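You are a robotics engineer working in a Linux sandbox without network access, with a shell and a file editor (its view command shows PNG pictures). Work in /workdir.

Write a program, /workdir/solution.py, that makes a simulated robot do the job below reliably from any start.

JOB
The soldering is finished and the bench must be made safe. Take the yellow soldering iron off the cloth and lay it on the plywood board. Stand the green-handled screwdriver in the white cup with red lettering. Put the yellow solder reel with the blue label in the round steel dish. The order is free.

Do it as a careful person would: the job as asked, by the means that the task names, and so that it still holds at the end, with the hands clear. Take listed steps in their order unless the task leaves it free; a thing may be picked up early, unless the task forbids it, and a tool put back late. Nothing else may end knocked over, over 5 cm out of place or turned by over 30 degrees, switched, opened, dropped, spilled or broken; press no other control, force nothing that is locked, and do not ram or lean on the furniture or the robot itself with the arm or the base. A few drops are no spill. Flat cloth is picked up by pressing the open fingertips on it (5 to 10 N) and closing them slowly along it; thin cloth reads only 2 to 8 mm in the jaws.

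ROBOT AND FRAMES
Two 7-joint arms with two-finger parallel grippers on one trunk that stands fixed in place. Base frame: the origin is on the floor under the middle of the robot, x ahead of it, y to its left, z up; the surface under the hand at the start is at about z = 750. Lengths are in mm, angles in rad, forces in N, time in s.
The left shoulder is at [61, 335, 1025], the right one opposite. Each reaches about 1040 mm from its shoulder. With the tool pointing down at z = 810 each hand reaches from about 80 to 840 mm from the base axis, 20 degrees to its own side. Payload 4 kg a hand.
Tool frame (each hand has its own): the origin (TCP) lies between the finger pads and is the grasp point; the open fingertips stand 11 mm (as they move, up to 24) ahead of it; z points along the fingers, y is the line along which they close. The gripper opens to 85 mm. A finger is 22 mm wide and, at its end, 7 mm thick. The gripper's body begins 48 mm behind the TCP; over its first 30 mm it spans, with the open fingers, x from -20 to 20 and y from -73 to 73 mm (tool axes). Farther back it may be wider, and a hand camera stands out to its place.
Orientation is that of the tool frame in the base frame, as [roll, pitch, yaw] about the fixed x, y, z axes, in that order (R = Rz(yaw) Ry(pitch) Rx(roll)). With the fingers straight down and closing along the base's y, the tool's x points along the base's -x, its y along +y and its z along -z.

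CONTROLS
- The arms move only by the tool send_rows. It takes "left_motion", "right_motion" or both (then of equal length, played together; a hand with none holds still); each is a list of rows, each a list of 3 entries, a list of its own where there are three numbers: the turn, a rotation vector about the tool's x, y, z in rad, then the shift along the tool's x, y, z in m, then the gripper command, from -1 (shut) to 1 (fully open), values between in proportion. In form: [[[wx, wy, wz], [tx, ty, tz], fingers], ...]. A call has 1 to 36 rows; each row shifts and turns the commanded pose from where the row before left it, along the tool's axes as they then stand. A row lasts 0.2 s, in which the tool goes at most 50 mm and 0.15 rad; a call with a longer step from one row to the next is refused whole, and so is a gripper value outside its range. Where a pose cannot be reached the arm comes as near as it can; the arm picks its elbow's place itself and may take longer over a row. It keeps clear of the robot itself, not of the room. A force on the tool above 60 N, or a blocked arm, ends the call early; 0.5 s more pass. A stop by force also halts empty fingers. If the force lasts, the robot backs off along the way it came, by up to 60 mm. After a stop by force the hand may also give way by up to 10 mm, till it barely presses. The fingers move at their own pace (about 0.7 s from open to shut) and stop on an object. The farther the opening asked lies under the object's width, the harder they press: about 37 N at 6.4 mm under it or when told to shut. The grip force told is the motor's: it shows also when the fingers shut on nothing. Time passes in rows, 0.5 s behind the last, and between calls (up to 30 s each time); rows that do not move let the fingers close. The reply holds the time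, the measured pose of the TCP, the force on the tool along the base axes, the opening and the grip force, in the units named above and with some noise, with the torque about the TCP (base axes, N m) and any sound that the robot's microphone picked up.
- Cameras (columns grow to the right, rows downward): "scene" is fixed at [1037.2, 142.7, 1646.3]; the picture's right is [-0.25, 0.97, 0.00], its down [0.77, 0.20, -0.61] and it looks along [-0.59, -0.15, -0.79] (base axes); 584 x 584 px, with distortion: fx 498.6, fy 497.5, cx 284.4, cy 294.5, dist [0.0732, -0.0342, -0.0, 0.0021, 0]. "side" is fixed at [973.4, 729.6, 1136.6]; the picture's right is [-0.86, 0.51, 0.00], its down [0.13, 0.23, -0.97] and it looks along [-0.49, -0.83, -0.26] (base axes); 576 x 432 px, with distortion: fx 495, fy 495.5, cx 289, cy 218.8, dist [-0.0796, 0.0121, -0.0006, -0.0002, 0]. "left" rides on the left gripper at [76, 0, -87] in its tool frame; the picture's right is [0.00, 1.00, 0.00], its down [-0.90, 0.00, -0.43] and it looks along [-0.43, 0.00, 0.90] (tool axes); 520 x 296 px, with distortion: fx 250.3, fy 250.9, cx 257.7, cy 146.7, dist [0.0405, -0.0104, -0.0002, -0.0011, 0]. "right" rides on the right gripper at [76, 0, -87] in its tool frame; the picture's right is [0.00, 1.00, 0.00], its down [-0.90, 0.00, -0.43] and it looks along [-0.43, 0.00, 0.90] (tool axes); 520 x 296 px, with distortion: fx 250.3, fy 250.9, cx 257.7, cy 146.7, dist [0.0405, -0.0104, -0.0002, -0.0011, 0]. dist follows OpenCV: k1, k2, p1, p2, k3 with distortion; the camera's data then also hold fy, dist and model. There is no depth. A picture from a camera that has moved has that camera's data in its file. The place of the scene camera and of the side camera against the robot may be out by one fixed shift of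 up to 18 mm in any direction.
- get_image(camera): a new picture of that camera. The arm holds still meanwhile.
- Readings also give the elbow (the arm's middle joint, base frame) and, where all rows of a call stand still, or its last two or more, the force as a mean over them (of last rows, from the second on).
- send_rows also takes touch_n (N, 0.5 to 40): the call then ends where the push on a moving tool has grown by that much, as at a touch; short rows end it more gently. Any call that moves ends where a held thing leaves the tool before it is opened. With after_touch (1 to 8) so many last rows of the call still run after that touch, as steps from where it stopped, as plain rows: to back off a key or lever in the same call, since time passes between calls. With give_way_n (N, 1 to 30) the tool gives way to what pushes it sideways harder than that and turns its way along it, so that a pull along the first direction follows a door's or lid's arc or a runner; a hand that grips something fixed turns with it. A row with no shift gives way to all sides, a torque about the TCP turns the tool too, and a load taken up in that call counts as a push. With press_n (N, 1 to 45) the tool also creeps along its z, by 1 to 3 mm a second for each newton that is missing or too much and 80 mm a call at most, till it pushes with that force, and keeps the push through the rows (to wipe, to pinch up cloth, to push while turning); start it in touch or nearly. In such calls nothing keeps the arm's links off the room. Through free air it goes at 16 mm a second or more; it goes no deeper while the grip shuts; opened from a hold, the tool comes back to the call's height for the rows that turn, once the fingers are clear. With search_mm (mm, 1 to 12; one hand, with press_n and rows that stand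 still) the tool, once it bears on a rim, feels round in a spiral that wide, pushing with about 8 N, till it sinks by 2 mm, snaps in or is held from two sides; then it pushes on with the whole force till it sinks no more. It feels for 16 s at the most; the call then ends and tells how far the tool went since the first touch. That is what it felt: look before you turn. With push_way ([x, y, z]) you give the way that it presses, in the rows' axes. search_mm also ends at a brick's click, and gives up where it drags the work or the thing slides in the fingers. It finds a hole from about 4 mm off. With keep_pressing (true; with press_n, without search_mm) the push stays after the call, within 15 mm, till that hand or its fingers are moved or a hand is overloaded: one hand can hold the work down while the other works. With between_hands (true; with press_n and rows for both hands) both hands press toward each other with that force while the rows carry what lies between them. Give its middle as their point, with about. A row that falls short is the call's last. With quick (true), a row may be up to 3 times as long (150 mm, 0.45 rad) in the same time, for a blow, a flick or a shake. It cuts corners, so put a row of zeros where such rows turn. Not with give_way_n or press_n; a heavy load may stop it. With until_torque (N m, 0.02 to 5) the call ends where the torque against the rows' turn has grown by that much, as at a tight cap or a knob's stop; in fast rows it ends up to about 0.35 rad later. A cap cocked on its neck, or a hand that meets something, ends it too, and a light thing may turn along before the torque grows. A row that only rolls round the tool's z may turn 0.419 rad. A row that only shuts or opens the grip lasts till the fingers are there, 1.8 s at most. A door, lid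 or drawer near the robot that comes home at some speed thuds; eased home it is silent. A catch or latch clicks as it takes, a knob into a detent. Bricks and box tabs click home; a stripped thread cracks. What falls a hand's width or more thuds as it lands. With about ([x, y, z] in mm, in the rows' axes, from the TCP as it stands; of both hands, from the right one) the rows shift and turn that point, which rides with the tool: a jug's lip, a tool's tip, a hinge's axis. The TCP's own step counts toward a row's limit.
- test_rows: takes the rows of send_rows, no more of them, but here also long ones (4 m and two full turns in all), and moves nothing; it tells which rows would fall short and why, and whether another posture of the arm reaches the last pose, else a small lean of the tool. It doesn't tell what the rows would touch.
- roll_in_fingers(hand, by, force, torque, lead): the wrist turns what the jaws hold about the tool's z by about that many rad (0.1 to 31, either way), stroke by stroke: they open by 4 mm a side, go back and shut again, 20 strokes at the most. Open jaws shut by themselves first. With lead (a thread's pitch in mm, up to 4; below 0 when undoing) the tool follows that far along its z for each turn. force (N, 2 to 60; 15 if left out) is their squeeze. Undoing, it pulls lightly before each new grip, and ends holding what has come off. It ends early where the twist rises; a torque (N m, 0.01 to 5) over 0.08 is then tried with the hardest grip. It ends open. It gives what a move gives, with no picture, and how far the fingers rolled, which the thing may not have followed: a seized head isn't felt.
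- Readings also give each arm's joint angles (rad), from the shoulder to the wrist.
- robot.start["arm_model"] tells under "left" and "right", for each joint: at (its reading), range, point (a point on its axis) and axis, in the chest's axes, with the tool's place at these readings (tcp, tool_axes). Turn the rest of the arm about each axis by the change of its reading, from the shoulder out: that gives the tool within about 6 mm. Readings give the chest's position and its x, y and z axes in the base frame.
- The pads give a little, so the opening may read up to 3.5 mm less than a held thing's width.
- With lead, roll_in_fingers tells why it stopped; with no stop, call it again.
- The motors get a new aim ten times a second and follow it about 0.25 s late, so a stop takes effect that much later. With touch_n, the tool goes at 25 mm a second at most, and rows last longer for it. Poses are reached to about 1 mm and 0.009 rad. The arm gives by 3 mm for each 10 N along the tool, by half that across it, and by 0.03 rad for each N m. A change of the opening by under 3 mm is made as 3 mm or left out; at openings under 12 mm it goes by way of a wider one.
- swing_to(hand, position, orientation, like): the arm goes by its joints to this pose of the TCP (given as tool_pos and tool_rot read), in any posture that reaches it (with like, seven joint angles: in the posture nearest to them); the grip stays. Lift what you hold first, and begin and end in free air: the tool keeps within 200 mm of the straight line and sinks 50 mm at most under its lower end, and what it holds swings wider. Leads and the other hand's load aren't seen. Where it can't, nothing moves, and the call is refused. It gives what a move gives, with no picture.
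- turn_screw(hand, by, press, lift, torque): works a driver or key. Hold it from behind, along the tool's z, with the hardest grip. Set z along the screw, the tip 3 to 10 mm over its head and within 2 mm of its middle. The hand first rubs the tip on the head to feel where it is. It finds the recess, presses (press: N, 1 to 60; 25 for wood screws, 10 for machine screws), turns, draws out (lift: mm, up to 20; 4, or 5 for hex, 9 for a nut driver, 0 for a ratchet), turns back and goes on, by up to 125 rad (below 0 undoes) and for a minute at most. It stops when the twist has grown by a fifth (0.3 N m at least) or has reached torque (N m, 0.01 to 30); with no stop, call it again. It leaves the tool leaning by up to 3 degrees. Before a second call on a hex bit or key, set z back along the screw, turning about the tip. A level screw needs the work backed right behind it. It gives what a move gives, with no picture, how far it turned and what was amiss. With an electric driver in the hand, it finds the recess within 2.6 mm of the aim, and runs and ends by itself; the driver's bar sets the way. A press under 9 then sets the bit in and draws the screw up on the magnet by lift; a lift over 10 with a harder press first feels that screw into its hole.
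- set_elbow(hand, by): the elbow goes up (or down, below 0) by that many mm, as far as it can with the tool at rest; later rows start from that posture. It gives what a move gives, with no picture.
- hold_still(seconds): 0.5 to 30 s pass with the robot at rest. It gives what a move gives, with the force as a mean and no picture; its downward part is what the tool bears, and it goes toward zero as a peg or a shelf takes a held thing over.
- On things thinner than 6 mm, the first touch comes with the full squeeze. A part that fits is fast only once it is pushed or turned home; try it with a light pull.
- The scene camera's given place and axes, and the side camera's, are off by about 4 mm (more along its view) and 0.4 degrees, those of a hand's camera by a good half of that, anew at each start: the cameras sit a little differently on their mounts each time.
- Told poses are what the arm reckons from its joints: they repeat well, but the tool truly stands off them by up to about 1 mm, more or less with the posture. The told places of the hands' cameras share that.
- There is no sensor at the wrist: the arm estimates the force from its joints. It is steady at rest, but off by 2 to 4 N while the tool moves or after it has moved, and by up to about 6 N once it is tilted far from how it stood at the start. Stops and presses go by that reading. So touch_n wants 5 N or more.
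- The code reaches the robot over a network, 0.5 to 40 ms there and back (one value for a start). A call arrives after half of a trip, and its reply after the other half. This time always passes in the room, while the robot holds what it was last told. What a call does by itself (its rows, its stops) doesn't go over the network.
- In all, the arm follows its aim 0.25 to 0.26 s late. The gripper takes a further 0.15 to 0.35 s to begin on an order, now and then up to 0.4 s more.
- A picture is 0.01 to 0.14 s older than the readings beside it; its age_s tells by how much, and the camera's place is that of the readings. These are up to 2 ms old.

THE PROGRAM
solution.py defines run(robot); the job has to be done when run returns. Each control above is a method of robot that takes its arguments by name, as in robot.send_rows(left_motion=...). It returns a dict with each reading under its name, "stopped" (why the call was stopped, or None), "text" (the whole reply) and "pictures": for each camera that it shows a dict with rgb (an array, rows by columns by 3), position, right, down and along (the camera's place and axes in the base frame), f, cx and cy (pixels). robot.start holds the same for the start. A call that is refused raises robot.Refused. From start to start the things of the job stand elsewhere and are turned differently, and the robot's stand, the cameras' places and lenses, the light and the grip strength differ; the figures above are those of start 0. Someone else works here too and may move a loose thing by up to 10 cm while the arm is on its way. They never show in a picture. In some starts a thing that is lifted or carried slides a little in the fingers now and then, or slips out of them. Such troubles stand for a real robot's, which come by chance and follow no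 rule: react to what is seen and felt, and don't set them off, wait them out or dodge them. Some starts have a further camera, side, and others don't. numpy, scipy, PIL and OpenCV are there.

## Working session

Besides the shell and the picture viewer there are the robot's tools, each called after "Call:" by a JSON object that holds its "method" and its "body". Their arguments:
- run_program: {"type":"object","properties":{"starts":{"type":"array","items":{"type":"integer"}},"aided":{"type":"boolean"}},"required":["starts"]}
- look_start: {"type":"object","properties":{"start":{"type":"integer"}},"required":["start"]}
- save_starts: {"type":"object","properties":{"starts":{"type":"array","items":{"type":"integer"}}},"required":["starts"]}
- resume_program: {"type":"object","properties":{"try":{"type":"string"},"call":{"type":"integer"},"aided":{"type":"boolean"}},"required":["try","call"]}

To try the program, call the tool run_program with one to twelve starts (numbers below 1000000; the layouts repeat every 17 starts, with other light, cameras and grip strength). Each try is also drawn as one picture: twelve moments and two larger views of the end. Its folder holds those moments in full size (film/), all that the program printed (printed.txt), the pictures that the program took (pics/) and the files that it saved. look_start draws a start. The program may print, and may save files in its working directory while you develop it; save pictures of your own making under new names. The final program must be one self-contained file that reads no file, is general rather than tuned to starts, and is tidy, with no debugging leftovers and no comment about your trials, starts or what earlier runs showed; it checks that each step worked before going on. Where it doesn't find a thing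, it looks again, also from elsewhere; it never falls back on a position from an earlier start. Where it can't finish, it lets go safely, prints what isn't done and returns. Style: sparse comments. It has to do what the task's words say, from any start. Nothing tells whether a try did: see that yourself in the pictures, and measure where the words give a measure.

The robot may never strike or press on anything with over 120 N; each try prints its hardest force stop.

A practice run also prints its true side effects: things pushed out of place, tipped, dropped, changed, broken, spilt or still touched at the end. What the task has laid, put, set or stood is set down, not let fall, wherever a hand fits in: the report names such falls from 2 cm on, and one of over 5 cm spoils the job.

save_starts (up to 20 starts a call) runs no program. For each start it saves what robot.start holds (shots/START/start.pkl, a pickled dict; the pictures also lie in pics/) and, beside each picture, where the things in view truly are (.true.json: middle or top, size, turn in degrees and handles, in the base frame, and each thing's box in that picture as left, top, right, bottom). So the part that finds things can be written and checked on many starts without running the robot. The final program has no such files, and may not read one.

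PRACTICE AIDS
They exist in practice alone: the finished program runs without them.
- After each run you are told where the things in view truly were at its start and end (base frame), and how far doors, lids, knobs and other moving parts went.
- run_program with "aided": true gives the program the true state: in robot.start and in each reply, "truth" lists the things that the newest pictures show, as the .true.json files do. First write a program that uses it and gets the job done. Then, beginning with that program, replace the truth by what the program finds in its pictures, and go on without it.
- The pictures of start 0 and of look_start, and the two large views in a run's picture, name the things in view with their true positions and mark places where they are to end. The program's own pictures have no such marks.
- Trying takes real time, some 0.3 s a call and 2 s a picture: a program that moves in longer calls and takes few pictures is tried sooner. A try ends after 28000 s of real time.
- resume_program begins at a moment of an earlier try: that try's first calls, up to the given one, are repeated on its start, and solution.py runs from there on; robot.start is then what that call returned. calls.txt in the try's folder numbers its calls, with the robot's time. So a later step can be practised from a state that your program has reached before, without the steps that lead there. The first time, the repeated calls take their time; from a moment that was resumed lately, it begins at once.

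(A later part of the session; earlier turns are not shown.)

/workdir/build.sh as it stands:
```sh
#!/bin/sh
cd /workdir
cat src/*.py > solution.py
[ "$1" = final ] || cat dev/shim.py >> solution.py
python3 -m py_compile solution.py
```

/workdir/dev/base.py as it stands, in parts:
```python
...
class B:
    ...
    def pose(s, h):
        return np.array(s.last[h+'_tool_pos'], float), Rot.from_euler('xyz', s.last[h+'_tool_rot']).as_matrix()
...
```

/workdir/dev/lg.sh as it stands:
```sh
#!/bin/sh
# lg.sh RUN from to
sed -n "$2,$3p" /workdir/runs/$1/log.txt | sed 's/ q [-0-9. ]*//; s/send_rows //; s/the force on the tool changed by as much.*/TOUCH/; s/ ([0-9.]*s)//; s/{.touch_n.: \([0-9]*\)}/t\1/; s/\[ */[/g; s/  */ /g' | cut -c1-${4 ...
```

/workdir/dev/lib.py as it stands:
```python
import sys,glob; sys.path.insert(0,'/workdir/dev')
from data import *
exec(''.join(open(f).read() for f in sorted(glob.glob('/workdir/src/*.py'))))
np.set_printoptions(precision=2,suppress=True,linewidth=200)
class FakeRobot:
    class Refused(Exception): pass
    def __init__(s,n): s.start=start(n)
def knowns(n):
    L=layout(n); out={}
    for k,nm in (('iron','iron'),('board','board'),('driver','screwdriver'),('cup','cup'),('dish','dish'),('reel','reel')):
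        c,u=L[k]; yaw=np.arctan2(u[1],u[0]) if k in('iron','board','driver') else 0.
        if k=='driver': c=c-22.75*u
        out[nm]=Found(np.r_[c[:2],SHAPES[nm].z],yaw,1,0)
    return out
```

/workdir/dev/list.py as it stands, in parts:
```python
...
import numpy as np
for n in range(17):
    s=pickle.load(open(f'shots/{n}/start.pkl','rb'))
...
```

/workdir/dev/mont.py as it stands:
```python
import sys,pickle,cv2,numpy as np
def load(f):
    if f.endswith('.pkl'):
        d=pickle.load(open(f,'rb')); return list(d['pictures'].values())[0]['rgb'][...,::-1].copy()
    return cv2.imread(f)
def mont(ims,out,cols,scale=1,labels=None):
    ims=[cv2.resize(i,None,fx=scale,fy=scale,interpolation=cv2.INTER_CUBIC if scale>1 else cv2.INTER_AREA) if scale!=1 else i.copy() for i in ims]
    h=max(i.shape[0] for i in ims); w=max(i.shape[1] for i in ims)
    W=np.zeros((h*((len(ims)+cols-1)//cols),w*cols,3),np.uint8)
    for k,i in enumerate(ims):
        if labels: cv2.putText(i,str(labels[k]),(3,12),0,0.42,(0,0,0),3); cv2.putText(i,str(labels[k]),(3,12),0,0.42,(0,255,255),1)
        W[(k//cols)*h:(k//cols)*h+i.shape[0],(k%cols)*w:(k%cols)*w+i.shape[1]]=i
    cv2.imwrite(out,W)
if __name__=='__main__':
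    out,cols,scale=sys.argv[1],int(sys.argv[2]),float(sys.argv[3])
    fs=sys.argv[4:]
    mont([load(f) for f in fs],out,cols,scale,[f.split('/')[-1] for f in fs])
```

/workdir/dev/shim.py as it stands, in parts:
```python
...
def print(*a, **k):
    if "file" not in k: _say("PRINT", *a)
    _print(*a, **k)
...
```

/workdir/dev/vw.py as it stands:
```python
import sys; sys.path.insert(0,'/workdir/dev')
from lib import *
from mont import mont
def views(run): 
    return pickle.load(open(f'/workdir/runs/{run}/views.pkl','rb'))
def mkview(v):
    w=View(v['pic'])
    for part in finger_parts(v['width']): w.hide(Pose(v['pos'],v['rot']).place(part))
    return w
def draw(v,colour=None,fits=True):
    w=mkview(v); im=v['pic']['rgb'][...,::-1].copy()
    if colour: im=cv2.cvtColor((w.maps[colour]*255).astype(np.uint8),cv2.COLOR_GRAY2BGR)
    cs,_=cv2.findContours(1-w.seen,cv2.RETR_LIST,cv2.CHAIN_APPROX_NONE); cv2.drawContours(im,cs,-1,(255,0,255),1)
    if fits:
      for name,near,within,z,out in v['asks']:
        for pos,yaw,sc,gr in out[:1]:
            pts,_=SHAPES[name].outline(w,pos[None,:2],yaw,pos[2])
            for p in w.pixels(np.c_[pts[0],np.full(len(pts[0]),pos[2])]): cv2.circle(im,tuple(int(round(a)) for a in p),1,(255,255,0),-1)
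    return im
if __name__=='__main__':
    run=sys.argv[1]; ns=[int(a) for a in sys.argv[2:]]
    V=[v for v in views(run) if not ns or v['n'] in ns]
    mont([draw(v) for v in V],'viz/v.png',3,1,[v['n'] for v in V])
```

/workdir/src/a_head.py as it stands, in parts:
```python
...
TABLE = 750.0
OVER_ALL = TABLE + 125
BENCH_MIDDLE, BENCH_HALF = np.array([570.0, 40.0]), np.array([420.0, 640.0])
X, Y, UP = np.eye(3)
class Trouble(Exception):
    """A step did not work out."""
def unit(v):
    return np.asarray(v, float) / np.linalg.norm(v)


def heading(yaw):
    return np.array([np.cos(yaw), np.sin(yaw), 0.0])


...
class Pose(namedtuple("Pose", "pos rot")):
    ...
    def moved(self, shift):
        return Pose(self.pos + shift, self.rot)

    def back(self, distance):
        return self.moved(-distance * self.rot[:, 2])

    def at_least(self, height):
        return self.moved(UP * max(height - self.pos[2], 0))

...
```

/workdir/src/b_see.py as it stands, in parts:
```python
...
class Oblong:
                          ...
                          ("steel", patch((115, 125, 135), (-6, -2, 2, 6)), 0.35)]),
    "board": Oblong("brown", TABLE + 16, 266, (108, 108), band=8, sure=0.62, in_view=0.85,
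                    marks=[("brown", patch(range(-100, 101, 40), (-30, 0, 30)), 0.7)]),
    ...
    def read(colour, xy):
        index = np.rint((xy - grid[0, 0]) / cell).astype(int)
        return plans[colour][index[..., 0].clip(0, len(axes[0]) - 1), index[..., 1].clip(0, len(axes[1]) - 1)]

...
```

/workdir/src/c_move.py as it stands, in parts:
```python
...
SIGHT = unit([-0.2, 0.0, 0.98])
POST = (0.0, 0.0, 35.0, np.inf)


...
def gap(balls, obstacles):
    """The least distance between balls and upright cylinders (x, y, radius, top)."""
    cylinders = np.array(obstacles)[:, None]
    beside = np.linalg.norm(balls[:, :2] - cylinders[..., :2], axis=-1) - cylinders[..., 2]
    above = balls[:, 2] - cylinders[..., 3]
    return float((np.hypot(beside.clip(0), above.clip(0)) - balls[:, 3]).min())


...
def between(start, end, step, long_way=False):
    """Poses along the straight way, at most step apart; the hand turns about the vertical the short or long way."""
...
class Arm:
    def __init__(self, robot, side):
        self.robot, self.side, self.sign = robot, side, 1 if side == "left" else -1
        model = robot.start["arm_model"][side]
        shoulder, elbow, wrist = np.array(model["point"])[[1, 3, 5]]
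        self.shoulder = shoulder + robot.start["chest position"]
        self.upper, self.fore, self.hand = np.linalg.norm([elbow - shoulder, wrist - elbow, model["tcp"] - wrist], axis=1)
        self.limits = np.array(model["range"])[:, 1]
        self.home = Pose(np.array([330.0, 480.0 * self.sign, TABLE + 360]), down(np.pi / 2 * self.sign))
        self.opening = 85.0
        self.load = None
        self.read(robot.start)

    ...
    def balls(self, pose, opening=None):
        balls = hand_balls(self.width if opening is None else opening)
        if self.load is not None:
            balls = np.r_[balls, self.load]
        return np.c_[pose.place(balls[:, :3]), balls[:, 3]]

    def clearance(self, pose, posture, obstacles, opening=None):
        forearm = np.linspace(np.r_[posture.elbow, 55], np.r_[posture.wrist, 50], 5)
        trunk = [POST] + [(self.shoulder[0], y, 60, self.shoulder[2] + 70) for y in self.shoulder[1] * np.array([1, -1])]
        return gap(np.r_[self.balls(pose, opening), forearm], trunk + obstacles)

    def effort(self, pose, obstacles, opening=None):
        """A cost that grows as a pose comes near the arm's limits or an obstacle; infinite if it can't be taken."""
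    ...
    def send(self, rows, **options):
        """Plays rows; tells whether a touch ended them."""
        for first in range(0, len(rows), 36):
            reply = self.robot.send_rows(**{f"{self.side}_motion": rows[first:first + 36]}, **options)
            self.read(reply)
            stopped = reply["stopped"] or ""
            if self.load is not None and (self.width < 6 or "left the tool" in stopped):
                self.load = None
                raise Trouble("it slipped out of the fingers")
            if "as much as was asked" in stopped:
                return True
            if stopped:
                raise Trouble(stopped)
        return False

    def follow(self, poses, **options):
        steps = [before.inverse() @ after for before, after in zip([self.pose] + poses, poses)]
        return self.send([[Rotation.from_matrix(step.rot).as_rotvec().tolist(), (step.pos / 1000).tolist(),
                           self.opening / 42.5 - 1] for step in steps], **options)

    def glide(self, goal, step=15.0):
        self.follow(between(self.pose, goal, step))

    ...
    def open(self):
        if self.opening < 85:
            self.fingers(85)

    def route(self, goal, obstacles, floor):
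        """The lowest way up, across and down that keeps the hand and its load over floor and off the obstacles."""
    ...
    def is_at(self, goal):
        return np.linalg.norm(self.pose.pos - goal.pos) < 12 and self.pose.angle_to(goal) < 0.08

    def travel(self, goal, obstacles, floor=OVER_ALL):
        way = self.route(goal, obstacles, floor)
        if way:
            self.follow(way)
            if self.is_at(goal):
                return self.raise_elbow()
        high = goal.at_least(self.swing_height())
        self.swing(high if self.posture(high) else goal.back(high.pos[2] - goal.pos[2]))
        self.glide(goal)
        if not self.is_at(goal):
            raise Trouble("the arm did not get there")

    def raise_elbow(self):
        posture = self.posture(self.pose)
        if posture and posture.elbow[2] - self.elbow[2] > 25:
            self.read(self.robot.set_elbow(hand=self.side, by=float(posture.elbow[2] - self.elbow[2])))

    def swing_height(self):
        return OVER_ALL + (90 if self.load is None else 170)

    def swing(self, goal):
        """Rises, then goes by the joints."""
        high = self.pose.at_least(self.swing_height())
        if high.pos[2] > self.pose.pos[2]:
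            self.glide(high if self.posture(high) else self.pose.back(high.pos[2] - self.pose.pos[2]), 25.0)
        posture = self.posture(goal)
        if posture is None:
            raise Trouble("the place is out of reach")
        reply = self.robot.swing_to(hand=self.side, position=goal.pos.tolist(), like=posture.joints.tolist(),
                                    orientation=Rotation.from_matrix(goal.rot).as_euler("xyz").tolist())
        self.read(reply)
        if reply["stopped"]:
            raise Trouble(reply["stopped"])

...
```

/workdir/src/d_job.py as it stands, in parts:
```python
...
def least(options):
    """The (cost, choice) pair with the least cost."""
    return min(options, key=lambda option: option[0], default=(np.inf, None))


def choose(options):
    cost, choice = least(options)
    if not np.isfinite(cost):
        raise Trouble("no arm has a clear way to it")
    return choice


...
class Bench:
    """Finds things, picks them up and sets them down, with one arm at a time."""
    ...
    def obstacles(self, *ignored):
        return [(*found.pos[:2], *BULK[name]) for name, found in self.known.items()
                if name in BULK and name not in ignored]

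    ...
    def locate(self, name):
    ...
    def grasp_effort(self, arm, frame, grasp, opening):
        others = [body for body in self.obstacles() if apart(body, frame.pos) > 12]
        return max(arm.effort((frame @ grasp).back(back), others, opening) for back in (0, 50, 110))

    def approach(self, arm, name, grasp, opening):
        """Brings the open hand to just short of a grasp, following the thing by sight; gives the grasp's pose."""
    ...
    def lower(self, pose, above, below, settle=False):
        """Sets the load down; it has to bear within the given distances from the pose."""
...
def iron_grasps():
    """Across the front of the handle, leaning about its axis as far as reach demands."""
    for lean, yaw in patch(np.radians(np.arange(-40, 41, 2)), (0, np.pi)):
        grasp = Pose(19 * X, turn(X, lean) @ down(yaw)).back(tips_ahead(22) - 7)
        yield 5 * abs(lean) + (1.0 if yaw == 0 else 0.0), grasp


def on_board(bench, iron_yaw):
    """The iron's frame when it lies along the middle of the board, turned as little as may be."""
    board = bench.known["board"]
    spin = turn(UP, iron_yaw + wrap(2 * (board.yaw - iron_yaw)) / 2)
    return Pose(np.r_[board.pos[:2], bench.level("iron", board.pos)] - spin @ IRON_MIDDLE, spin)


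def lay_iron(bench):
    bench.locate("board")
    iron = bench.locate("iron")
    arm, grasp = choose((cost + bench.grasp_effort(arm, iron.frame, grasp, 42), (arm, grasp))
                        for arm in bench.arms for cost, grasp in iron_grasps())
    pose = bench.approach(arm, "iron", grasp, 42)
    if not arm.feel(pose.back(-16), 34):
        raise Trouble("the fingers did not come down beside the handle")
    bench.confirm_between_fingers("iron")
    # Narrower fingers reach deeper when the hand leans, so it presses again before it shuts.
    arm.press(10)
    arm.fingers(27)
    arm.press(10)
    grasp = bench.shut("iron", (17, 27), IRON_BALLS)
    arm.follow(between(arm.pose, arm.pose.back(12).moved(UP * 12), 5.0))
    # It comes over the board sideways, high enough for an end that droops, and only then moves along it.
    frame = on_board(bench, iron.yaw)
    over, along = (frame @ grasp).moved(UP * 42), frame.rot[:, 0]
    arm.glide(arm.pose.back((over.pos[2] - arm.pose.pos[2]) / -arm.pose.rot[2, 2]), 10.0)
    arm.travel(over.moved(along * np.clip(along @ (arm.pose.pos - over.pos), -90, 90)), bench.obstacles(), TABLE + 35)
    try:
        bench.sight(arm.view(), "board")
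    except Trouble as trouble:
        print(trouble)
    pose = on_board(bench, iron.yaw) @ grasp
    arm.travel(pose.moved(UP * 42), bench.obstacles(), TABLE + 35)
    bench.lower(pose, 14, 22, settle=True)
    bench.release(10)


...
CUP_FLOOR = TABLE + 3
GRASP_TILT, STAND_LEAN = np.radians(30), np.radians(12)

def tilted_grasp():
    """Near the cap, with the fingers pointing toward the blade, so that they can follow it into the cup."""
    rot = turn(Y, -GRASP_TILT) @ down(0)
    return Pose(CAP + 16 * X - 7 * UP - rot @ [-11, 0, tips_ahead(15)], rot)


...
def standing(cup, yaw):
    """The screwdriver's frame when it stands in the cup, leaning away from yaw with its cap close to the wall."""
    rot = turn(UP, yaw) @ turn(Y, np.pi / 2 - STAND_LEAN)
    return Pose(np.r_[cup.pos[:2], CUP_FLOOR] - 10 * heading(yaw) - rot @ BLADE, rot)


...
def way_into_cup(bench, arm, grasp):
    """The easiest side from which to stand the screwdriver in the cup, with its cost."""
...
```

```bash
cd /workdir && python3 - <<'E'
def sub(p,a,b):
    s=open(p).read(); assert s.count(a)==1,(p,a,s.count(a)); open(p,'w').write(s.replace(a,b))
sub('src/a_head.py','np.array([570.0, 40.0]), np.array([420.0, 640.0])','np.array([570.0, 70.0]), np.array([420.0, 610.0])')
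sub('src/b_see.py','sure=0.62, in_view=0.85','sure=0.68, in_view=0.85')
c='src/c_move.py'
sub(c,'''POST = (0.0, 0.0, 35.0, np.inf)
''','''# Obstacles are upright cylinders: x, y, radius, top.
POST, END_WALL = (0.0, 0.0, 35.0, np.inf), (600.0, -5620.0, 5000.0, np.inf)
''')
sub(c,'''"""The least distance between balls and upright cylinders (x, y, radius, top)."""''','''"""The least distance between balls and obstacles."""''')
sub(c,'''        self.upper, self.fore, self.hand = np.linalg.norm([elbow - shoulder, wrist - elbow, model["tcp"] - wrist], axis=1)
''','''        self.upper, self.fore, self.hand = np.linalg.norm(np.diff([shoulder, elbow, wrist, model["tcp"]], axis=0), axis=1)
        self.fixtures = [POST, END_WALL] + [(x, y, 60, z + 70) for x, y, z in self.shoulder * [[1, 1, 1], [1, -1, 1]]]
''')
sub(c,'''        trunk = [POST] + [(self.shoulder[0], y, 60, self.shoulder[2] + 70) for y in self.shoulder[1] * np.array([1, -1])]
        return gap(np.r_[self.balls(pose, opening), forearm], trunk + obstacles)''','''        return gap(np.r_[self.balls(pose, opening), forearm], self.fixtures + obstacles)''')
sub(c,'''            if self.load is not None and (self.width < 6 or "left the tool" in stopped):
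                self.load = None
                raise Trouble("it slipped out of the fingers")
            if "as much as was asked" in stopped:
                return True
            if stopped:
                raise Trouble(stopped)
''','''            parted = "left the tool" in stopped
            if self.load is not None and (parted or self.width < 6):
                self.load = None
                raise Trouble("it slipped out of the fingers")
            if "as much as was asked" in stopped:
                return True
            if stopped and not (parted and len(rows) == 1):
                raise Trouble(stopped)
''')
s=open(c).read()
a=s.index('    def travel(self'); b=s.index('    def raise_elbow')
s=s[:a]+'''    def travel(self, goal, obstacles, floor=OVER_ALL):
        self.follow(self.route(goal, obstacles, floor) or [])
        if not self.is_at(goal):
            self.swing(self.high_over(goal))
            self.follow(self.route(goal, obstacles, floor) or between(self.pose, goal, 15.0))
        if not self.is_at(goal):
            raise Trouble("the arm did not get there")
        self.raise_elbow()

'''+s[b:]
a=s.index('    def swing_height'); b=s.index('        reply = self.robot.swing_to')
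s=s[:a]+'''    def high_over(self, pose):
        """A pose high enough to swing from, shifted toward or away from the shoulder as reach demands."""
        high = pose.at_least(OVER_ALL + (90 if self.load is None else 170))
        inward = unit((self.shoulder - pose.pos) * [1, 1, 0])
        for shift in (0, 30, -30, 60, -60, 100, 150):
            if self.posture(high.moved(shift * inward)):
                return high.moved(shift * inward)
        return high

    def swing(self, goal):
        """Rises, then goes by the joints."""
        posture, high = self.posture(goal), self.high_over(self.pose)
        if posture is None:
            raise Trouble("the place is out of reach")
        if high.pos[2] > self.pose.pos[2]:
            self.glide(high, 25.0)
'''+s[b:]
open(c,'w').write(s)
d='src/d_job.py'
s=open(d).read()
a=s.index('def lay_iron'); b=s.index('    pose = bench.approach(arm, "iron"')
s=s[:a]+'''def lay_iron(bench):
    bench.locate("board")
    iron = bench.locate("iron")
    goal = on_board(bench, iron.yaw)
    arm, grasp = choose((cost + bench.grasp_effort(arm, iron.frame, grasp, 42)
                         + 0.3 * arm.effort((goal @ grasp).moved(UP * 60), bench.obstacles(), 42), (arm, grasp))
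                        for arm in bench.arms for cost, grasp in iron_grasps())
'''+s[b:]
a=s.index('    frame = on_board(bench, iron.yaw)'); b=s.index('    bench.lower(pose, 14, 22')
s=s[:a]+'''    over, along = (goal @ grasp).moved(UP * 42), goal.rot[:, 0]
    arm.glide(arm.pose.back((over.pos[2] - arm.pose.pos[2]) / -arm.pose.rot[2, 2]), 10.0)
    for stop in over.moved(along * np.clip(along @ (arm.pose.pos - over.pos), -90, 90)), over:
        arm.travel(stop, bench.obstacles(), TABLE + 35)
'''+s[b:].replace('bench.lower(pose, 14, 22','bench.lower(goal @ grasp, 14, 22')
open(d,'w').write(s)
sub(d,'np.radians(30), np.radians(12)','np.radians(30), np.radians(9)')
sub(d,'CUP_FLOOR] - 10 * heading(yaw)','CUP_FLOOR] - 15 * heading(yaw)')
E
./build.sh; cat > dev/feas_all.py <<'E'
import sys; sys.path.insert(0,'/workdir/dev')
from lib import *
for n in range(17):
    b=Bench(FakeRobot(n)); b.known.update(knowns(n)); iron=b.known['iron']; goal=on_board(b,iron.yaw)
    c,(arm,g)=least((cost + b.grasp_effort(arm, iron.frame, grasp, 42)+ 0.3 * arm.effort((goal @ grasp).moved(UP * 60), b.obstacles(), 42), (arm, grasp)) for arm in b.arms for cost, grasp in iron_grasps())
    out=[]
    for lean in (12,9):
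        STAND_LEAN=np.radians(lean)
        out.append([round(way_into_cup(b,a,tilted_grasp())[0],2) for a in b.arms])
    print(n,'iron',round(c,2),arm.side,g.rot[:,0],g.rot[:,2],'cup',out)
E
sed -i 's/^for n in range(17):/import lib\nfor n in range(17):/; s/        STAND_LEAN=np/        lib.STAND_LEAN=np/' dev/feas_all.py; python3 dev/feas_all.py
```

```text
0 iron 2.68 left [-1.  0. -0.] [ 0.   -0.47 -0.88] cup [[0.0, 0.0], [0.01, 0.0]]
1 iron 1.44 left [-1.  0. -0.] [ 0.   -0.24 -0.97] cup [[0.0, 0.0], [0.01, 0.0]]
2 iron 1.34 left [-1.  0. -0.] [ 0.   -0.24 -0.97] cup [[0.01, 0.0], [0.03, 0.0]]
3 iron 1.57 left [-1.  0. -0.] [ 0.   -0.28 -0.96] cup [[0.0, 0.01], [0.01, 0.0]]
4 iron 1.57 left [-1.  0. -0.] [ 0.   -0.28 -0.96] cup [[0.0, 0.0], [0.01, 0.0]]
5 iron 1.2 left [-1.  0. -0.] [ 0.   -0.21 -0.98] cup [[0.0, 0.0], [0.0, 0.0]]
6 iron 1.57 left [-1.  0. -0.] [ 0.   -0.28 -0.96] cup [[0.0, 0.0], [0.0, 0.0]]
7 iron 1.53 left [-1.  0. -0.] [ 0.   -0.28 -0.96] cup [[0.0, 0.0], [0.01, 0.0]]
8 iron 1.55 left [-1.  0. -0.] [ 0.   -0.28 -0.96] cup [[0.0, 0.0], [0.0, 0.0]]
9 iron 1.2 left [-1.  0. -0.] [ 0.   -0.21 -0.98] cup [[0.0, 0.0], [0.0, 0.0]]
10 iron 2.35 left [-1.  0. -0.] [ 0.   -0.41 -0.91] cup [[0.0, 0.0], [0.01, 0.0]]
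11 iron 1.59 left [-1.  0. -0.] [ 0.   -0.28 -0.96] cup [[0.0, 0.0], [0.02, 0.0]]
12 iron 1.2 left [-1.  0. -0.] [ 0.   -0.21 -0.98] cup [[0.0, 0.0], [0.0, 0.0]]
13 iron 1.29 left [-1.  0. -0.] [ 0.   -0.21 -0.98] cup [[0.0, 0.0], [0.0, 0.0]]
14 iron 1.58 left [-1.  0. -0.] [ 0.   -0.28 -0.96] cup [[0.0, 0.0], [0.0, 0.0]]
15 iron 2.71 left [-1.  0. -0.] [ 0.   -0.47 -0.88] cup [[0.02, 0.0], [0.04, 0.0]]
16 iron 1.6 left [-1.  0. -0.] [ 0.   -0.28 -0.96] cup [[0.0, 0.0], [0.0, 0.0]]
```

Call:
{"method": "run_program", "body": {"starts": [49,47,46,41,48,50]}}

```text
start 49: the program ran to its end; ended at 251 s after 135 calls; force stops 0; side effects: none; picture: runs/016_start49/film.png
truly, at the start (base frame, mm): soldering iron middle [854.0, 65.0, 762.0], turned 90.0 degrees; plywood work board middle [694.0, -20.0, 761.0], turned 90.0 degrees; green screwdriver middle [455.0, -15.0, 756.0], turned -164.0 degrees; white tool cup middle [427.0, -279.0, 803.0], turned 139.0 degrees; solder reel middle [463.0, 101.0, 763.0], turned 14.0 degrees; steel parts dish middle [308.0, 208.0, 757.0], turned -111.0 degrees; steel tweezers middle [564.0, -160.0, 754.0], turned 93.0 degrees; tweezers leg middle [570.0, -170.0, 754.0], turned to -0.0 degrees (shut 0.0, open 5.0); flux tin middle [380.0, -400.0, 760.0], turned 90.0 degrees
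truly, at the end (base frame, mm): soldering iron middle [691.0, -21.0, 777.0], turned 90.0 degrees; plywood work board middle [694.0, -20.0, 761.0], turned 90.0 degrees; green screwdriver middle [416.0, -298.0, 808.0], turned 61.0 degrees; white tool cup middle [427.0, -278.0, 803.0], turned 139.0 degrees; solder reel middle [318.0, 196.0, 768.0], turned 34.0 degrees; steel parts dish middle [309.0, 208.0, 757.0], turned -111.0 degrees; flux tin middle [380.0, -400.0, 760.0], turned 90.0 degrees; dark phone mid-frame middle [350.0, 400.0, 753.0], turned 90.0 degrees; white adaptor box middle [565.0, -650.0, 780.0], turned 86.0 degrees
truly, parts that move: tweezers leg turns from 0 (shut) to 5 (open) degrees: -0 at the start, -0 to -0 on the way, -0 at the end; far board screw turns from 0 (shut) to 360 (open) degrees: 0 at the start, 0 to 0 on the way, 0 at the end
put_reel: it slipped out of the fingers
put_reel: the reel has moved
put_reel: it slipped out of the fingers
All three things are in their places.

start 47: the program ran to its end; ended at 638 s after 336 calls; force stops 0; side effects: none; picture: runs/016_start47/film.png
truly, at the start (base frame, mm): soldering iron middle [804.0, 165.0, 762.0], turned 90.0 degrees; plywood work board middle [644.0, 80.0, 761.0], turned 90.0 degrees; green screwdriver middle [255.0, 131.0, 756.0], turned 124.0 degrees; white tool cup middle [259.0, -21.0, 803.0], turned -117.0 degrees; solder reel middle [448.0, 517.0, 763.0], turned 168.0 degrees; steel parts dish middle [291.0, 307.0, 757.0], turned -24.0 degrees; red glue box middle [625.0, 460.0, 810.0], turned 95.0 degrees; dark phone mid-frame middle [300.0, 500.0, 753.0], turned 90.0 degrees; red tool kit box middle [640.0, 452.0, 771.0], turned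 84.0 degrees; red screwdriver middle [525.0, 275.0, 756.0], turned 160.0 degrees; white usb cable middle [674.0, 490.0, 754.0]; steel tweezers middle [514.0, -60.0, 754.0], turned 93.0 degrees; tweezers leg middle [520.0, -70.0, 754.0], turned to -0.0 degrees (shut 0.0, open 5.0); black board brush middle [505.0, 115.0, 758.0], turned 87.0 degrees
truly, at the end (base frame, mm): soldering iron middle [642.0, 73.0, 778.0], turned 90.0 degrees; plywood work board middle [644.0, 80.0, 761.0], turned 90.0 degrees; green screwdriver middle [239.0, -10.0, 808.0], turned -27.0 degrees; white tool cup middle [259.0, -21.0, 803.0], turned -117.0 degrees; solder reel middle [433.0, 495.0, 763.0], turned 166.0 degrees; steel parts dish middle [291.0, 307.0, 757.0], turned -24.0 degrees; dark phone mid-frame middle [300.0, 500.0, 753.0], turned 90.0 degrees; white adaptor box middle [515.0, -550.0, 780.0], turned 86.0 degrees; flux tin middle [330.0, -300.0, 760.0], turned 90.0 degrees; red glue box middle [625.0, 460.0, 810.0], turned 95.0 degrees
truly, parts that move: tweezers leg turns from 0 (shut) to 5 (open) degrees: -0 at the start, -0 to -0 on the way, -0 at the end; red main switch turns from -12 (shut) to 12 (open) degrees: 12 at the start, 12 to 12 on the way, 12 at the end; right socket switch turns from -12 (shut) to 12 (open) degrees: -12 at the start, -12 to -12 on the way, -12 at the end; left socket switch turns from -12 (shut) to 12 (open) degrees: -12 at the start, -12 to -12 on the way, -12 at the end; far board screw turns from 0 (shut) to 360 (open) degrees: 0 at the start, 0 to 0 on the way, 0 at the end; speaker power key slides from 0 (shut) to 1 (open) mm: -0 at the start, -0 to -0 on the way, -0 at the end
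put_reel: the dish is no longer in sight
put_reel: the dish is no longer in sight
put_reel: the dish is no longer in sight
put_reel: the dish is no longer in sight
put_reel: the dish is no longer in sight
put_reel: the dish is no longer in sight
put_reel: the dish is no longer in sight
put_reel: the dish is no longer in sight
put_reel: the dish is no longer in sight
put_reel: the dish is no longer in sight
Not done: put the solder reel in the steel dish

start 46: the program ran to its end; ended at 1352 s after 714 calls; force stops 0; side effects: none; picture: runs/016_start46/film.png
truly, at the start (base frame, mm): soldering iron middle [804.0, 165.0, 762.0], turned 90.0 degrees; plywood work board middle [644.0, 80.0, 761.0], turned 90.0 degrees; green screwdriver middle [456.0, -134.0, 756.0], turned 70.0 degrees; white tool cup middle [310.0, -101.0, 803.0], turned -117.0 degrees; solder reel middle [249.0, 176.0, 763.0], turned 138.0 degrees; steel parts dish middle [429.0, 361.0, 757.0], turned 131.0 degrees; steel tweezers middle [514.0, -60.0, 754.0], turned 93.0 degrees; tweezers leg middle [520.0, -70.0, 754.0], turned to -0.0 degrees (shut 0.0, open 5.0); pale phone mid-frame middle [540.0, -280.0, 753.0], turned 95.0 degrees; flux tin middle [330.0, -300.0, 760.0], turned 90.0 degrees; black board brush middle [505.0, 115.0, 758.0], turned 87.0 degrees; iron stand middle [733.0, -103.0, 792.0], turned 90.0 degrees; brass wool middle [739.0, -103.0, 764.0], turned 90.0 degrees
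truly, at the end (base frame, mm): soldering iron middle [642.0, 68.0, 778.0], turned 91.0 degrees; plywood work board middle [624.0, 81.0, 760.0], turned 86.0 degrees; green screwdriver middle [283.0, -120.0, 809.0], turned 35.0 degrees; white tool cup middle [306.0, -105.0, 803.0], turned -115.0 degrees; solder reel middle [444.0, 361.0, 768.0], turned 88.0 degrees; steel parts dish middle [429.0, 362.0, 757.0], turned 131.0 degrees; dark phone mid-frame middle [300.0, 500.0, 753.0], turned 90.0 degrees; white adaptor box middle [515.0, -550.0, 780.0], turned 86.0 degrees; flux tin middle [330.0, -300.0, 760.0], turned 90.0 degrees; red glue box middle [625.0, 460.0, 810.0], turned 95.0 degrees
truly, parts that move: tweezers leg turns from 0 (shut) to 5 (open) degrees: -0 at the start, -0 to -0 on the way, -0 at the end; near board screw turns from 0 (shut) to 360 (open) degrees: 0 at the start, 0 to 0 on the way, 0 at the end; far board screw turns from 0 (shut) to 360 (open) degrees: 0 at the start, 0 to 0 on the way, 0 at the end; red main switch turns from -12 (shut) to 12 (open) degrees: 12 at the start, 12 to 12 on the way, 12 at the end; speaker power key slides from 0 (shut) to 1 (open) mm: -0 at the start, -0 to -0 on the way, -0 at the end; speaker minus key slides from 0 (shut) to 1 (open) mm: -0 at the start, -0 to -0 on the way, -0 at the end; right socket switch turns from -12 (shut) to 12 (open) degrees: -12 at the start, -12 to -12 on the way, -12 at the end; speaker plus key slides from 0 (shut) to 1 (open) mm: -0 at the start, -0 to -0 on the way, -0 at the end
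lay_iron: the board was not found
lay_iron: the board was not found
lay_iron: the board was not found
lay_iron: the board was not found
lay_iron: the board was not found
lay_iron: the board was not found
lay_iron: the board was not found
lay_iron: the board was not found
lay_iron: the board was not found
put_reel: it slipped out of the fingers
stand_screwdriver: the cup is no longer in sight
Not done: lay the soldering iron on the plywood board

start 41: the program ran to its end; ended at 879 s after 404 calls; force stops 0; side effects: none; picture: runs/016_start41/film.png
truly, at the start (base frame, mm): soldering iron middle [804.0, 115.0, 762.0], turned 90.0 degrees; plywood work board middle [644.0, 30.0, 761.0], turned 90.0 degrees; green screwdriver middle [283.0, -216.0, 756.0], turned -150.0 degrees; white tool cup middle [391.0, -113.0, 803.0], turned 90.0 degrees; solder reel middle [372.0, 243.0, 763.0], turned -126.0 degrees; steel parts dish middle [355.0, 141.0, 757.0], turned -172.0 degrees; steel tweezers middle [514.0, -110.0, 754.0], turned 93.0 degrees; tweezers leg middle [520.0, -120.0, 754.0], turned to -0.0 degrees (shut 0.0, open 5.0); flux tin middle [330.0, -350.0, 760.0], turned 90.0 degrees; pale phone mid-frame middle [540.0, -330.0, 753.0], turned 95.0 degrees; black board brush middle [505.0, 65.0, 758.0], turned 87.0 degrees; red screwdriver middle [525.0, 225.0, 756.0], turned 160.0 degrees; iron stand middle [733.0, -153.0, 792.0], turned 90.0 degrees; brass wool middle [739.0, -153.0, 764.0], turned 90.0 degrees; red glue box middle [625.0, 410.0, 810.0], turned 95.0 degrees; blue main board middle [735.0, -70.0, 751.0], turned 62.0 degrees
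truly, at the end (base frame, mm): soldering iron middle [644.0, 29.0, 778.0], turned 90.0 degrees; plywood work board middle [644.0, 30.0, 761.0], turned 90.0 degrees; green screwdriver middle [414.0, -317.0, 756.0], turned -124.0 degrees; white tool cup middle [391.0, -113.0, 803.0], turned 90.0 degrees; solder reel middle [342.0, 149.0, 768.0], turned -127.0 degrees; steel parts dish middle [354.0, 140.0, 757.0], turned -172.0 degrees; dark phone mid-frame middle [300.0, 450.0, 753.0], turned 90.0 degrees; flux tin middle [329.0, -350.0, 760.0], turned 90.0 degrees; white adaptor box middle [515.0, -600.0, 780.0], turned 86.0 degrees; red glue box middle [625.0, 410.0, 810.0], turned 95.0 degrees; pale phone mid-frame middle [540.0, -330.0, 753.0], turned 95.0 degrees
truly, parts that move: tweezers leg turns from 0 (shut) to 5 (open) degrees: -0 at the start, -0 to -0 on the way, -0 at the end; near board screw turns from 0 (shut) to 360 (open) degrees: 0 at the start, 0 to 0 on the way, 0 at the end; far board screw turns from 0 (shut) to 360 (open) degrees: 0 at the start, 0 to 0 on the way, 0 at the end
stand_screwdriver: no arm has a clear way to it
stand_screwdriver: the cup is no longer in sight
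stand_screwdriver: the cup is no longer in sight
stand_screwdriver: the cup is no longer in sight
stand_screwdriver: the cup is no longer in sight
stand_screwdriver: the cup is no longer in sight
stand_screwdriver: the cup is no longer in sight
stand_screwdriver: the cup is no longer in sight
stand_screwdriver: the cup is no longer in sight
stand_screwdriver: the cup is no longer in sight
Not done: stand the screwdriver in the cup

start 48: the program ran to its end; ended at 177 s after 89 calls; force stops 0; side effects: none; picture: runs/016_start48/film.png
truly, at the start (base frame, mm): soldering iron middle [804.0, 115.0, 762.0], turned 90.0 degrees; plywood work board middle [644.0, 30.0, 761.0], turned 90.0 degrees; green screwdriver middle [442.0, -189.0, 756.0], turned -83.0 degrees; white tool cup middle [263.0, -123.0, 803.0], turned 94.0 degrees; solder reel middle [279.0, 174.0, 763.0], turned 160.0 degrees; steel parts dish middle [413.0, 225.0, 757.0], turned -103.0 degrees; steel tweezers middle [514.0, -110.0, 754.0], turned 93.0 degrees; tweezers leg middle [520.0, -120.0, 754.0], turned to -0.0 degrees (shut 0.0, open 5.0); pale phone mid-frame middle [540.0, -330.0, 753.0], turned 95.0 degrees; flux tin middle [330.0, -350.0, 760.0], turned 90.0 degrees; black board brush middle [505.0, 65.0, 758.0], turned 87.0 degrees; red screwdriver middle [525.0, 225.0, 756.0], turned 160.0 degrees; iron stand middle [733.0, -153.0, 792.0], turned 90.0 degrees; red glue box middle [625.0, 410.0, 810.0], turned 95.0 degrees
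truly, at the end (base frame, mm): soldering iron middle [641.0, 26.0, 777.0], turned 91.0 degrees; plywood work board middle [644.0, 30.0, 761.0], turned 90.0 degrees; green screwdriver middle [239.0, -108.0, 809.0], turned -33.0 degrees; white tool cup middle [263.0, -123.0, 803.0], turned 94.0 degrees; solder reel middle [419.0, 240.0, 768.0], turned 159.0 degrees; steel parts dish middle [413.0, 226.0, 757.0], turned -103.0 degrees; dark phone mid-frame middle [300.0, 450.0, 753.0], turned 90.0 degrees; flux tin middle [330.0, -350.0, 760.0], turned 90.0 degrees; white adaptor box middle [515.0, -600.0, 780.0], turned 86.0 degrees; red glue box middle [625.0, 410.0, 810.0], turned 95.0 degrees; pale phone mid-frame middle [540.0, -330.0, 753.0], turned 95.0 degrees
truly, parts that move: tweezers leg turns from 0 (shut) to 5 (open) degrees: -0 at the start, -0 to -0 on the way, -0 at the end; near board screw turns from 0 (shut) to 360 (open) degrees: 0 at the start, 0 to 0 on the way, 0 at the end; far board screw turns from 0 (shut) to 360 (open) degrees: 0 at the start, 0 to 0 on the way, 0 at the end
All three things are in their places.

start 50: the program ran to its end; ended at 262 s after 140 calls; force stops 0; side effects: none; picture: runs/016_start50/film.png
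truly, at the start (base frame, mm): soldering iron middle [804.0, 115.0, 762.0], turned 90.0 degrees; plywood work board middle [644.0, 30.0, 761.0], turned 90.0 degrees; green screwdriver middle [266.0, 25.0, 756.0], turned -37.0 degrees; white tool cup middle [403.0, -89.0, 803.0], turned -35.0 degrees; solder reel middle [362.0, 309.0, 763.0], turned 133.0 degrees; steel parts dish middle [398.0, 182.0, 757.0], turned 5.0 degrees; steel tweezers middle [514.0, -110.0, 754.0], turned 93.0 degrees; tweezers leg middle [520.0, -120.0, 754.0], turned to -0.0 degrees (shut 0.0, open 5.0); red screwdriver middle [525.0, 225.0, 756.0], turned 160.0 degrees; black board brush middle [505.0, 65.0, 758.0], turned 87.0 degrees; pale phone mid-frame middle [540.0, -330.0, 753.0], turned 95.0 degrees; red glue box middle [625.0, 410.0, 810.0], turned 95.0 degrees; flux tin middle [330.0, -350.0, 760.0], turned 90.0 degrees; iron stand middle [733.0, -153.0, 792.0], turned 90.0 degrees; dark phone mid-frame middle [300.0, 450.0, 753.0], turned 90.0 degrees; brass wool middle [739.0, -153.0, 764.0], turned 90.0 degrees
truly, at the end (base frame, mm): soldering iron middle [644.0, 27.0, 778.0], turned 89.0 degrees; plywood work board middle [644.0, 30.0, 761.0], turned 90.0 degrees; green screwdriver middle [421.0, -114.0, 809.0], turned 137.0 degrees; white tool cup middle [403.0, -89.0, 803.0], turned -35.0 degrees; solder reel middle [405.0, 196.0, 768.0], turned 150.0 degrees; steel parts dish middle [398.0, 183.0, 757.0], turned 5.0 degrees; dark phone mid-frame middle [300.0, 450.0, 753.0], turned 90.0 degrees; flux tin middle [330.0, -350.0, 760.0], turned 90.0 degrees; white adaptor box middle [515.0, -600.0, 780.0], turned 86.0 degrees; red glue box middle [625.0, 410.0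, 810.0], turned 95.0 degrees; pale phone mid-frame middle [540.0, -330.0, 753.0], turned 95.0 degrees
truly, parts that move: tweezers leg turns from 0 (shut) to 5 (open) degrees: -0 at the start, -0 to -0 on the way, -0 at the end; near board screw turns from 0 (shut) to 360 (open) degrees: 0 at the start, 0 to 0 on the way, 0 at the end; far board screw turns from 0 (shut) to 360 (open) degrees: 0 at the start, 0 to 0 on the way, 0 at the end; counter drawer slides from 0 (shut) to 250 (open) mm: 0 at the start, 0 to 0 on the way, 0 at the end
put_reel: it slipped out of the fingers
put_reel: it slipped out of the fingers
All three things are in their places.
```

```bash
cd /workdir && grep -n -B2 "PRINT" runs/016_start47/log.txt | grep see | head -2 | cut -c1-120; grep -n -B2 "PRINT" runs/016_start41/log.txt | grep see | head -4| cut -c1-120; grep "see [0-9]* board" runs/016_start46/log.txt | head -8 | cut -c1-110;  grep -n -B2 "PRINT.*cup is" runs/016_start46/log.txt | grep see| cut -c1-120
```

```text
110- 174.7    see 89 dish [146.2 263.3]@0 s0.28 g-0.4 (0.1s)
141- 214.4    see 110 dish [145.1 261. ]@0 s0.29 g0.2 (0.1s)
117- 179.0    see 88 screwdriver [ 337.3 -267.6]@-161 s1.00 g-0.4 (0.1s)
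162- 249.8    see 126 cup (0.0s)
215- 341.9    see 172 cup (0.0s)
247- 393.7    see 196 cup [ 277.4 -199.7]@0 s0.16 g0.0 (0.0s)
  28.5    see 4 board [334.1 123.1]@29 s0.37 g-1.1 [367.1 190.9]@89 s0.35 g-2.4 [365.9  58.5]@90 s0.28 g-2.6 (
  28.5    see 5 board [ 416.7 -153.4]@90 s0.49 g-4.8 [ 416.9 -234.8]@90 s0.38 g-4.3 [ 417.  -298.7]@90 s0.32 g
  35.3    see 9 board [639.9  74.9]@90 s0.87 g-0.6 (0.2s)
  84.7    see 34 board [618.9  79.2]@86 s0.54 g-0.8 (0.3s)
  86.2    see 36 board [619.1  79.5]@86 s0.53 g-0.6 (0.2s)
  90.0    see 39 board [366.9 128. ]@89 s0.36 g-2.7 [367.6 190. ]@89 s0.36 g-2.7 [304.  101.1]@27 s0.34 g-0.2 
  90.0    see 40 board [ 416.4 -153.4]@90 s0.50 g-5.0 [ 416.4 -234.7]@90 s0.40 g-4.6 [ 421.9 -298.7]@90 s0.34 
  96.7    see 42 board [ 417.8 -139.5]@90 s0.54 g-5.2 (0.2s)
783-1279.6    see 678 cup [192.  -78.9]@0 s0.27 g-0.0 (0.0s)
```

```bash
cd /workdir && python3 - <<'E'
import sys; sys.path.insert(0,'dev')
from vw import *
ims=[];lab=[]
for r,n,c in (('016_start47',89,'grey'),('016_start41',126,'white'),('016_start46',34,'brown'),('016_start46',678,'white')):
    v={v['n']:v for v in views(r)}[n]
    ims+=[draw(v),draw(v,c)]; lab+=[f'{r} {n}',c]
mont(ims,'viz/v.png',2,1,lab)
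E
dev/lg.sh 016_start46 20 50 120; dev/lg.sh 016_start41 112 162 120 | tail -32
```

```text
 35.3 see 5 iron [692.2 -425.7]@-7 s0.17 g-1.6
 40.8 #10 left 7 [762.8 130.8 920.8] F [0.9 -0.4 -1.8] w 85.3
 40.8 see 11 iron [818.3 119.7]@90 s0.93 g-0.5
 45.6 #12 left 19 [791.3 138.3 886.3] F [-0.1 -0.8 -0.5] w 85.3
 47.5 #13 left 1 [791.4 138.7 886.8] F [-0.1 -1. -1. ] w 42.5
 47.5 see 14 iron [819.8 131.5]@91 s0.94 g-0.0
 51.1 #15 left 14 t8 [806.9 150.6 822.3] F [-0.2 -0.4 -0.5] w 42.5
 51.1 see 16 iron [819.9 132.7]@91 s0.95 g-0.0
 52.7 #17 left 3 t8 [809.9 151.4 809.8] F [-0.9 -0.3 -0.2] w 42.5
 56.6 #18 left 27 t6 [814.8 150.9 786.4] F [-0.6 -0.5 1.3] w 42.8stopped in row 16 (left hand): TOUCH
 58.8 #20 left 8 {'press_n': 10} [817.3 150.9 780.5] F [0.2 -0.3 5.5] w 43.2
 59.9 #21 left 1 [817.6 150.7 780.2] F [0.1 -0.9 6.2] w 27.4
 62.0 #22 left 8 {'press_n': 10} [818.7 151.2 777.7] F [-1.2 -1.1 8.6] w 27.4
 63.4 #23 left 1 [818.2 150.8 777.9] F [-3.5 -0.5 10.1] w 22.3
 64.9 #24 left 5 [815.4 150.7 793. ] F [1.2 -1.2 -1.6] w 22.3
 66.4 #25 left 5 [806.3 151.4 837.1] F [0.7 -0.1 -2.1] w 22.3
 69.0 #26 left 10 [654.2 143.8 837. ] F [1.1 -0.8 -1.7] w 22.7
 70.6 #27 set_elbow left 0 {'by': 26.63040751162748} [654.5 143.4 838. ] F [1.6 -0.8 -1.1] w 22.7
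 72.5 #28 left 7 [655.4 54.3 837.2] F [-0.2 -1.2 -2.4] w 22.7
 76.6 #29 left 31 t6 [655.7 54.2 798.5] F [0.5 0.6 0.9] w 22.7stopped in row 18 (left hand): TOUCH
 77.7 #30 left 1 [655.6 54.2 798.4] F [0.1 0. -0.8] w 32.4
 79.8 #31 left 8 [635.1 54.4 895.9] F [1.2 -0.7 -1.4] w 32.4
 79.8 == -> lay_iron 
 79.8 == iron_is_on_board
 81.4 #32 left 1 [635.3 54.3 896. ] F [1. -0.6 -1.3] w 85.3
 84.7 #33 left 14 [634.3 75.5 1022.4] F [0.3 -0.9 -0.3] w 85.3
 84.7 see 34 board [618.9 79.2]@86 s0.54 g-0.8
 84.7 == -> iron_is_on_board False
 84.7 == lay_iron
 86.2 #35 left 3 [633.9 77.1 1021.4] F [-0.5 -1.4 0. ] w 85.3
 86.2 see 36 board [619.1 79.5]@86 s0.53 g-0.6
 191.4 see 95 screwdriver [338.6 -263.1]@-161 s1.00 g-0.3
 194.8 #96 left 14 t8 [339.3 -262.6 818.2] F [0.6 0.6 1.7] w 36.5
 194.8 see 97 screwdriver [337.3 -263.4]@-161 s1.00 g-0.1
 196.0 #98 left 3 t8 [336.9 -263.2 806.9] F [0. 0. 1.3] w 36.5
 200.4 #99 left 21 t6 [337.6 -263.6 772.1] F [-0.2 1.1 1.9] w 36.5stopped in row 20 (left hand): TOUCH
 201.8 #101 left 1 [337.6 -263.8 773.7] F [-0.4 0.9 2.9] w 13.9
 203.3 #102 left 5 [337.4 -263.8 807.5] F [0.9 0.3 -0.5] w 13.9
 204.4 #103 left 3 [337.3 -265.9 802.9] F [0. 0.2 0. ] w 13.9
 208.3 #104 left 20 t6 [337.5 -267.2 773.6] F [-0.2 -0.4 3.4] w 13.9stopped in row 17 (left hand): TOUCH
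 209.4 #105 left 1 [337.5 -267.2 773.6] F [-0.2 -0.4 2.7] w 27.6
 211.5 #106 left 8 [337.9 -267. 872.8] F [0. 0.8 0.2] w 27.6
 213.3 #107 left 1 [338. -267.3 873.5] F [0.6 0.3 0.4] w 85.2
 215.4 #108 left 8 [367.7 -127.5 1022.8] F [-0.1 0.6 0.4] w 85.2
 215.4 see 109 cup [392.9 -109.9]@0 s0.99 g2.0
 217.6 #110 left 7 [315.9 -279.9 924.7] F [-0.3 -0.2 0.9] w 85.2
 217.6 see 111 screwdriver [338.9 -264.9]@-160 s0.99 g-0.3
 224.8 #112 left 33 [409.3 -239. 871.4] F [-1.4 -1.4 0.1] w 85.2
 226.3 #113 left 1 [409.3 -239.4 871.6] F [-1.5 -1.2 0.3] w 36.5
 226.3 see 114 screwdriver [335.4 -270.3]@-160 s1.00 g-0.1
 229.8 #115 left 14 t8 [375.6 -255.9 815.8] F [-2. -0.5 0.9] w 36.5
 229.8 see 116 screwdriver [337.4 -269.7]@-160 s1.00 g0.1
 231.0 #117 left 3 t8 [371. -257.7 805.1] F [-0.9 -0.1 1.7] w 36.5
 235.6 #118 left 21 t6 [354.9 -263.4 774.9] F [-2.1 0.1 2.2] w 36.5stopped in row 20 (left hand): TOUCH
 236.8 #120 left 1 [355.1 -263.9 776.2] F [-1.4 -0.4 3.2] w 13.9
 238.3 #121 left 5 [355.2 -263.8 810. ] F [-1.4 -0.6 -1.1] w 13.9
 246.1 #122 left 36 [420.4 -105.2 962.9] F [-1.9 -2.2 -0.4] w 13.9
 248.2 #123 left 8 [437.3 -64.2 982.1] F [-2.5 -2.8 -0.1] w 13.9
 248.2 inhand 124 droop 5 [26.9 -0. 34.3] []
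 248.2 see 124 cup [392.9 -110.8]@0 s0.99 g1.2
 249.8 #125 left 5 [384.2 -117.8 980.2] F [-2.1 -1.5 -0.9] w 13.9
 249.8 inhand 126 droop 6 [27.1 -0. 33.8] []
 249.8 see 126 cup
```

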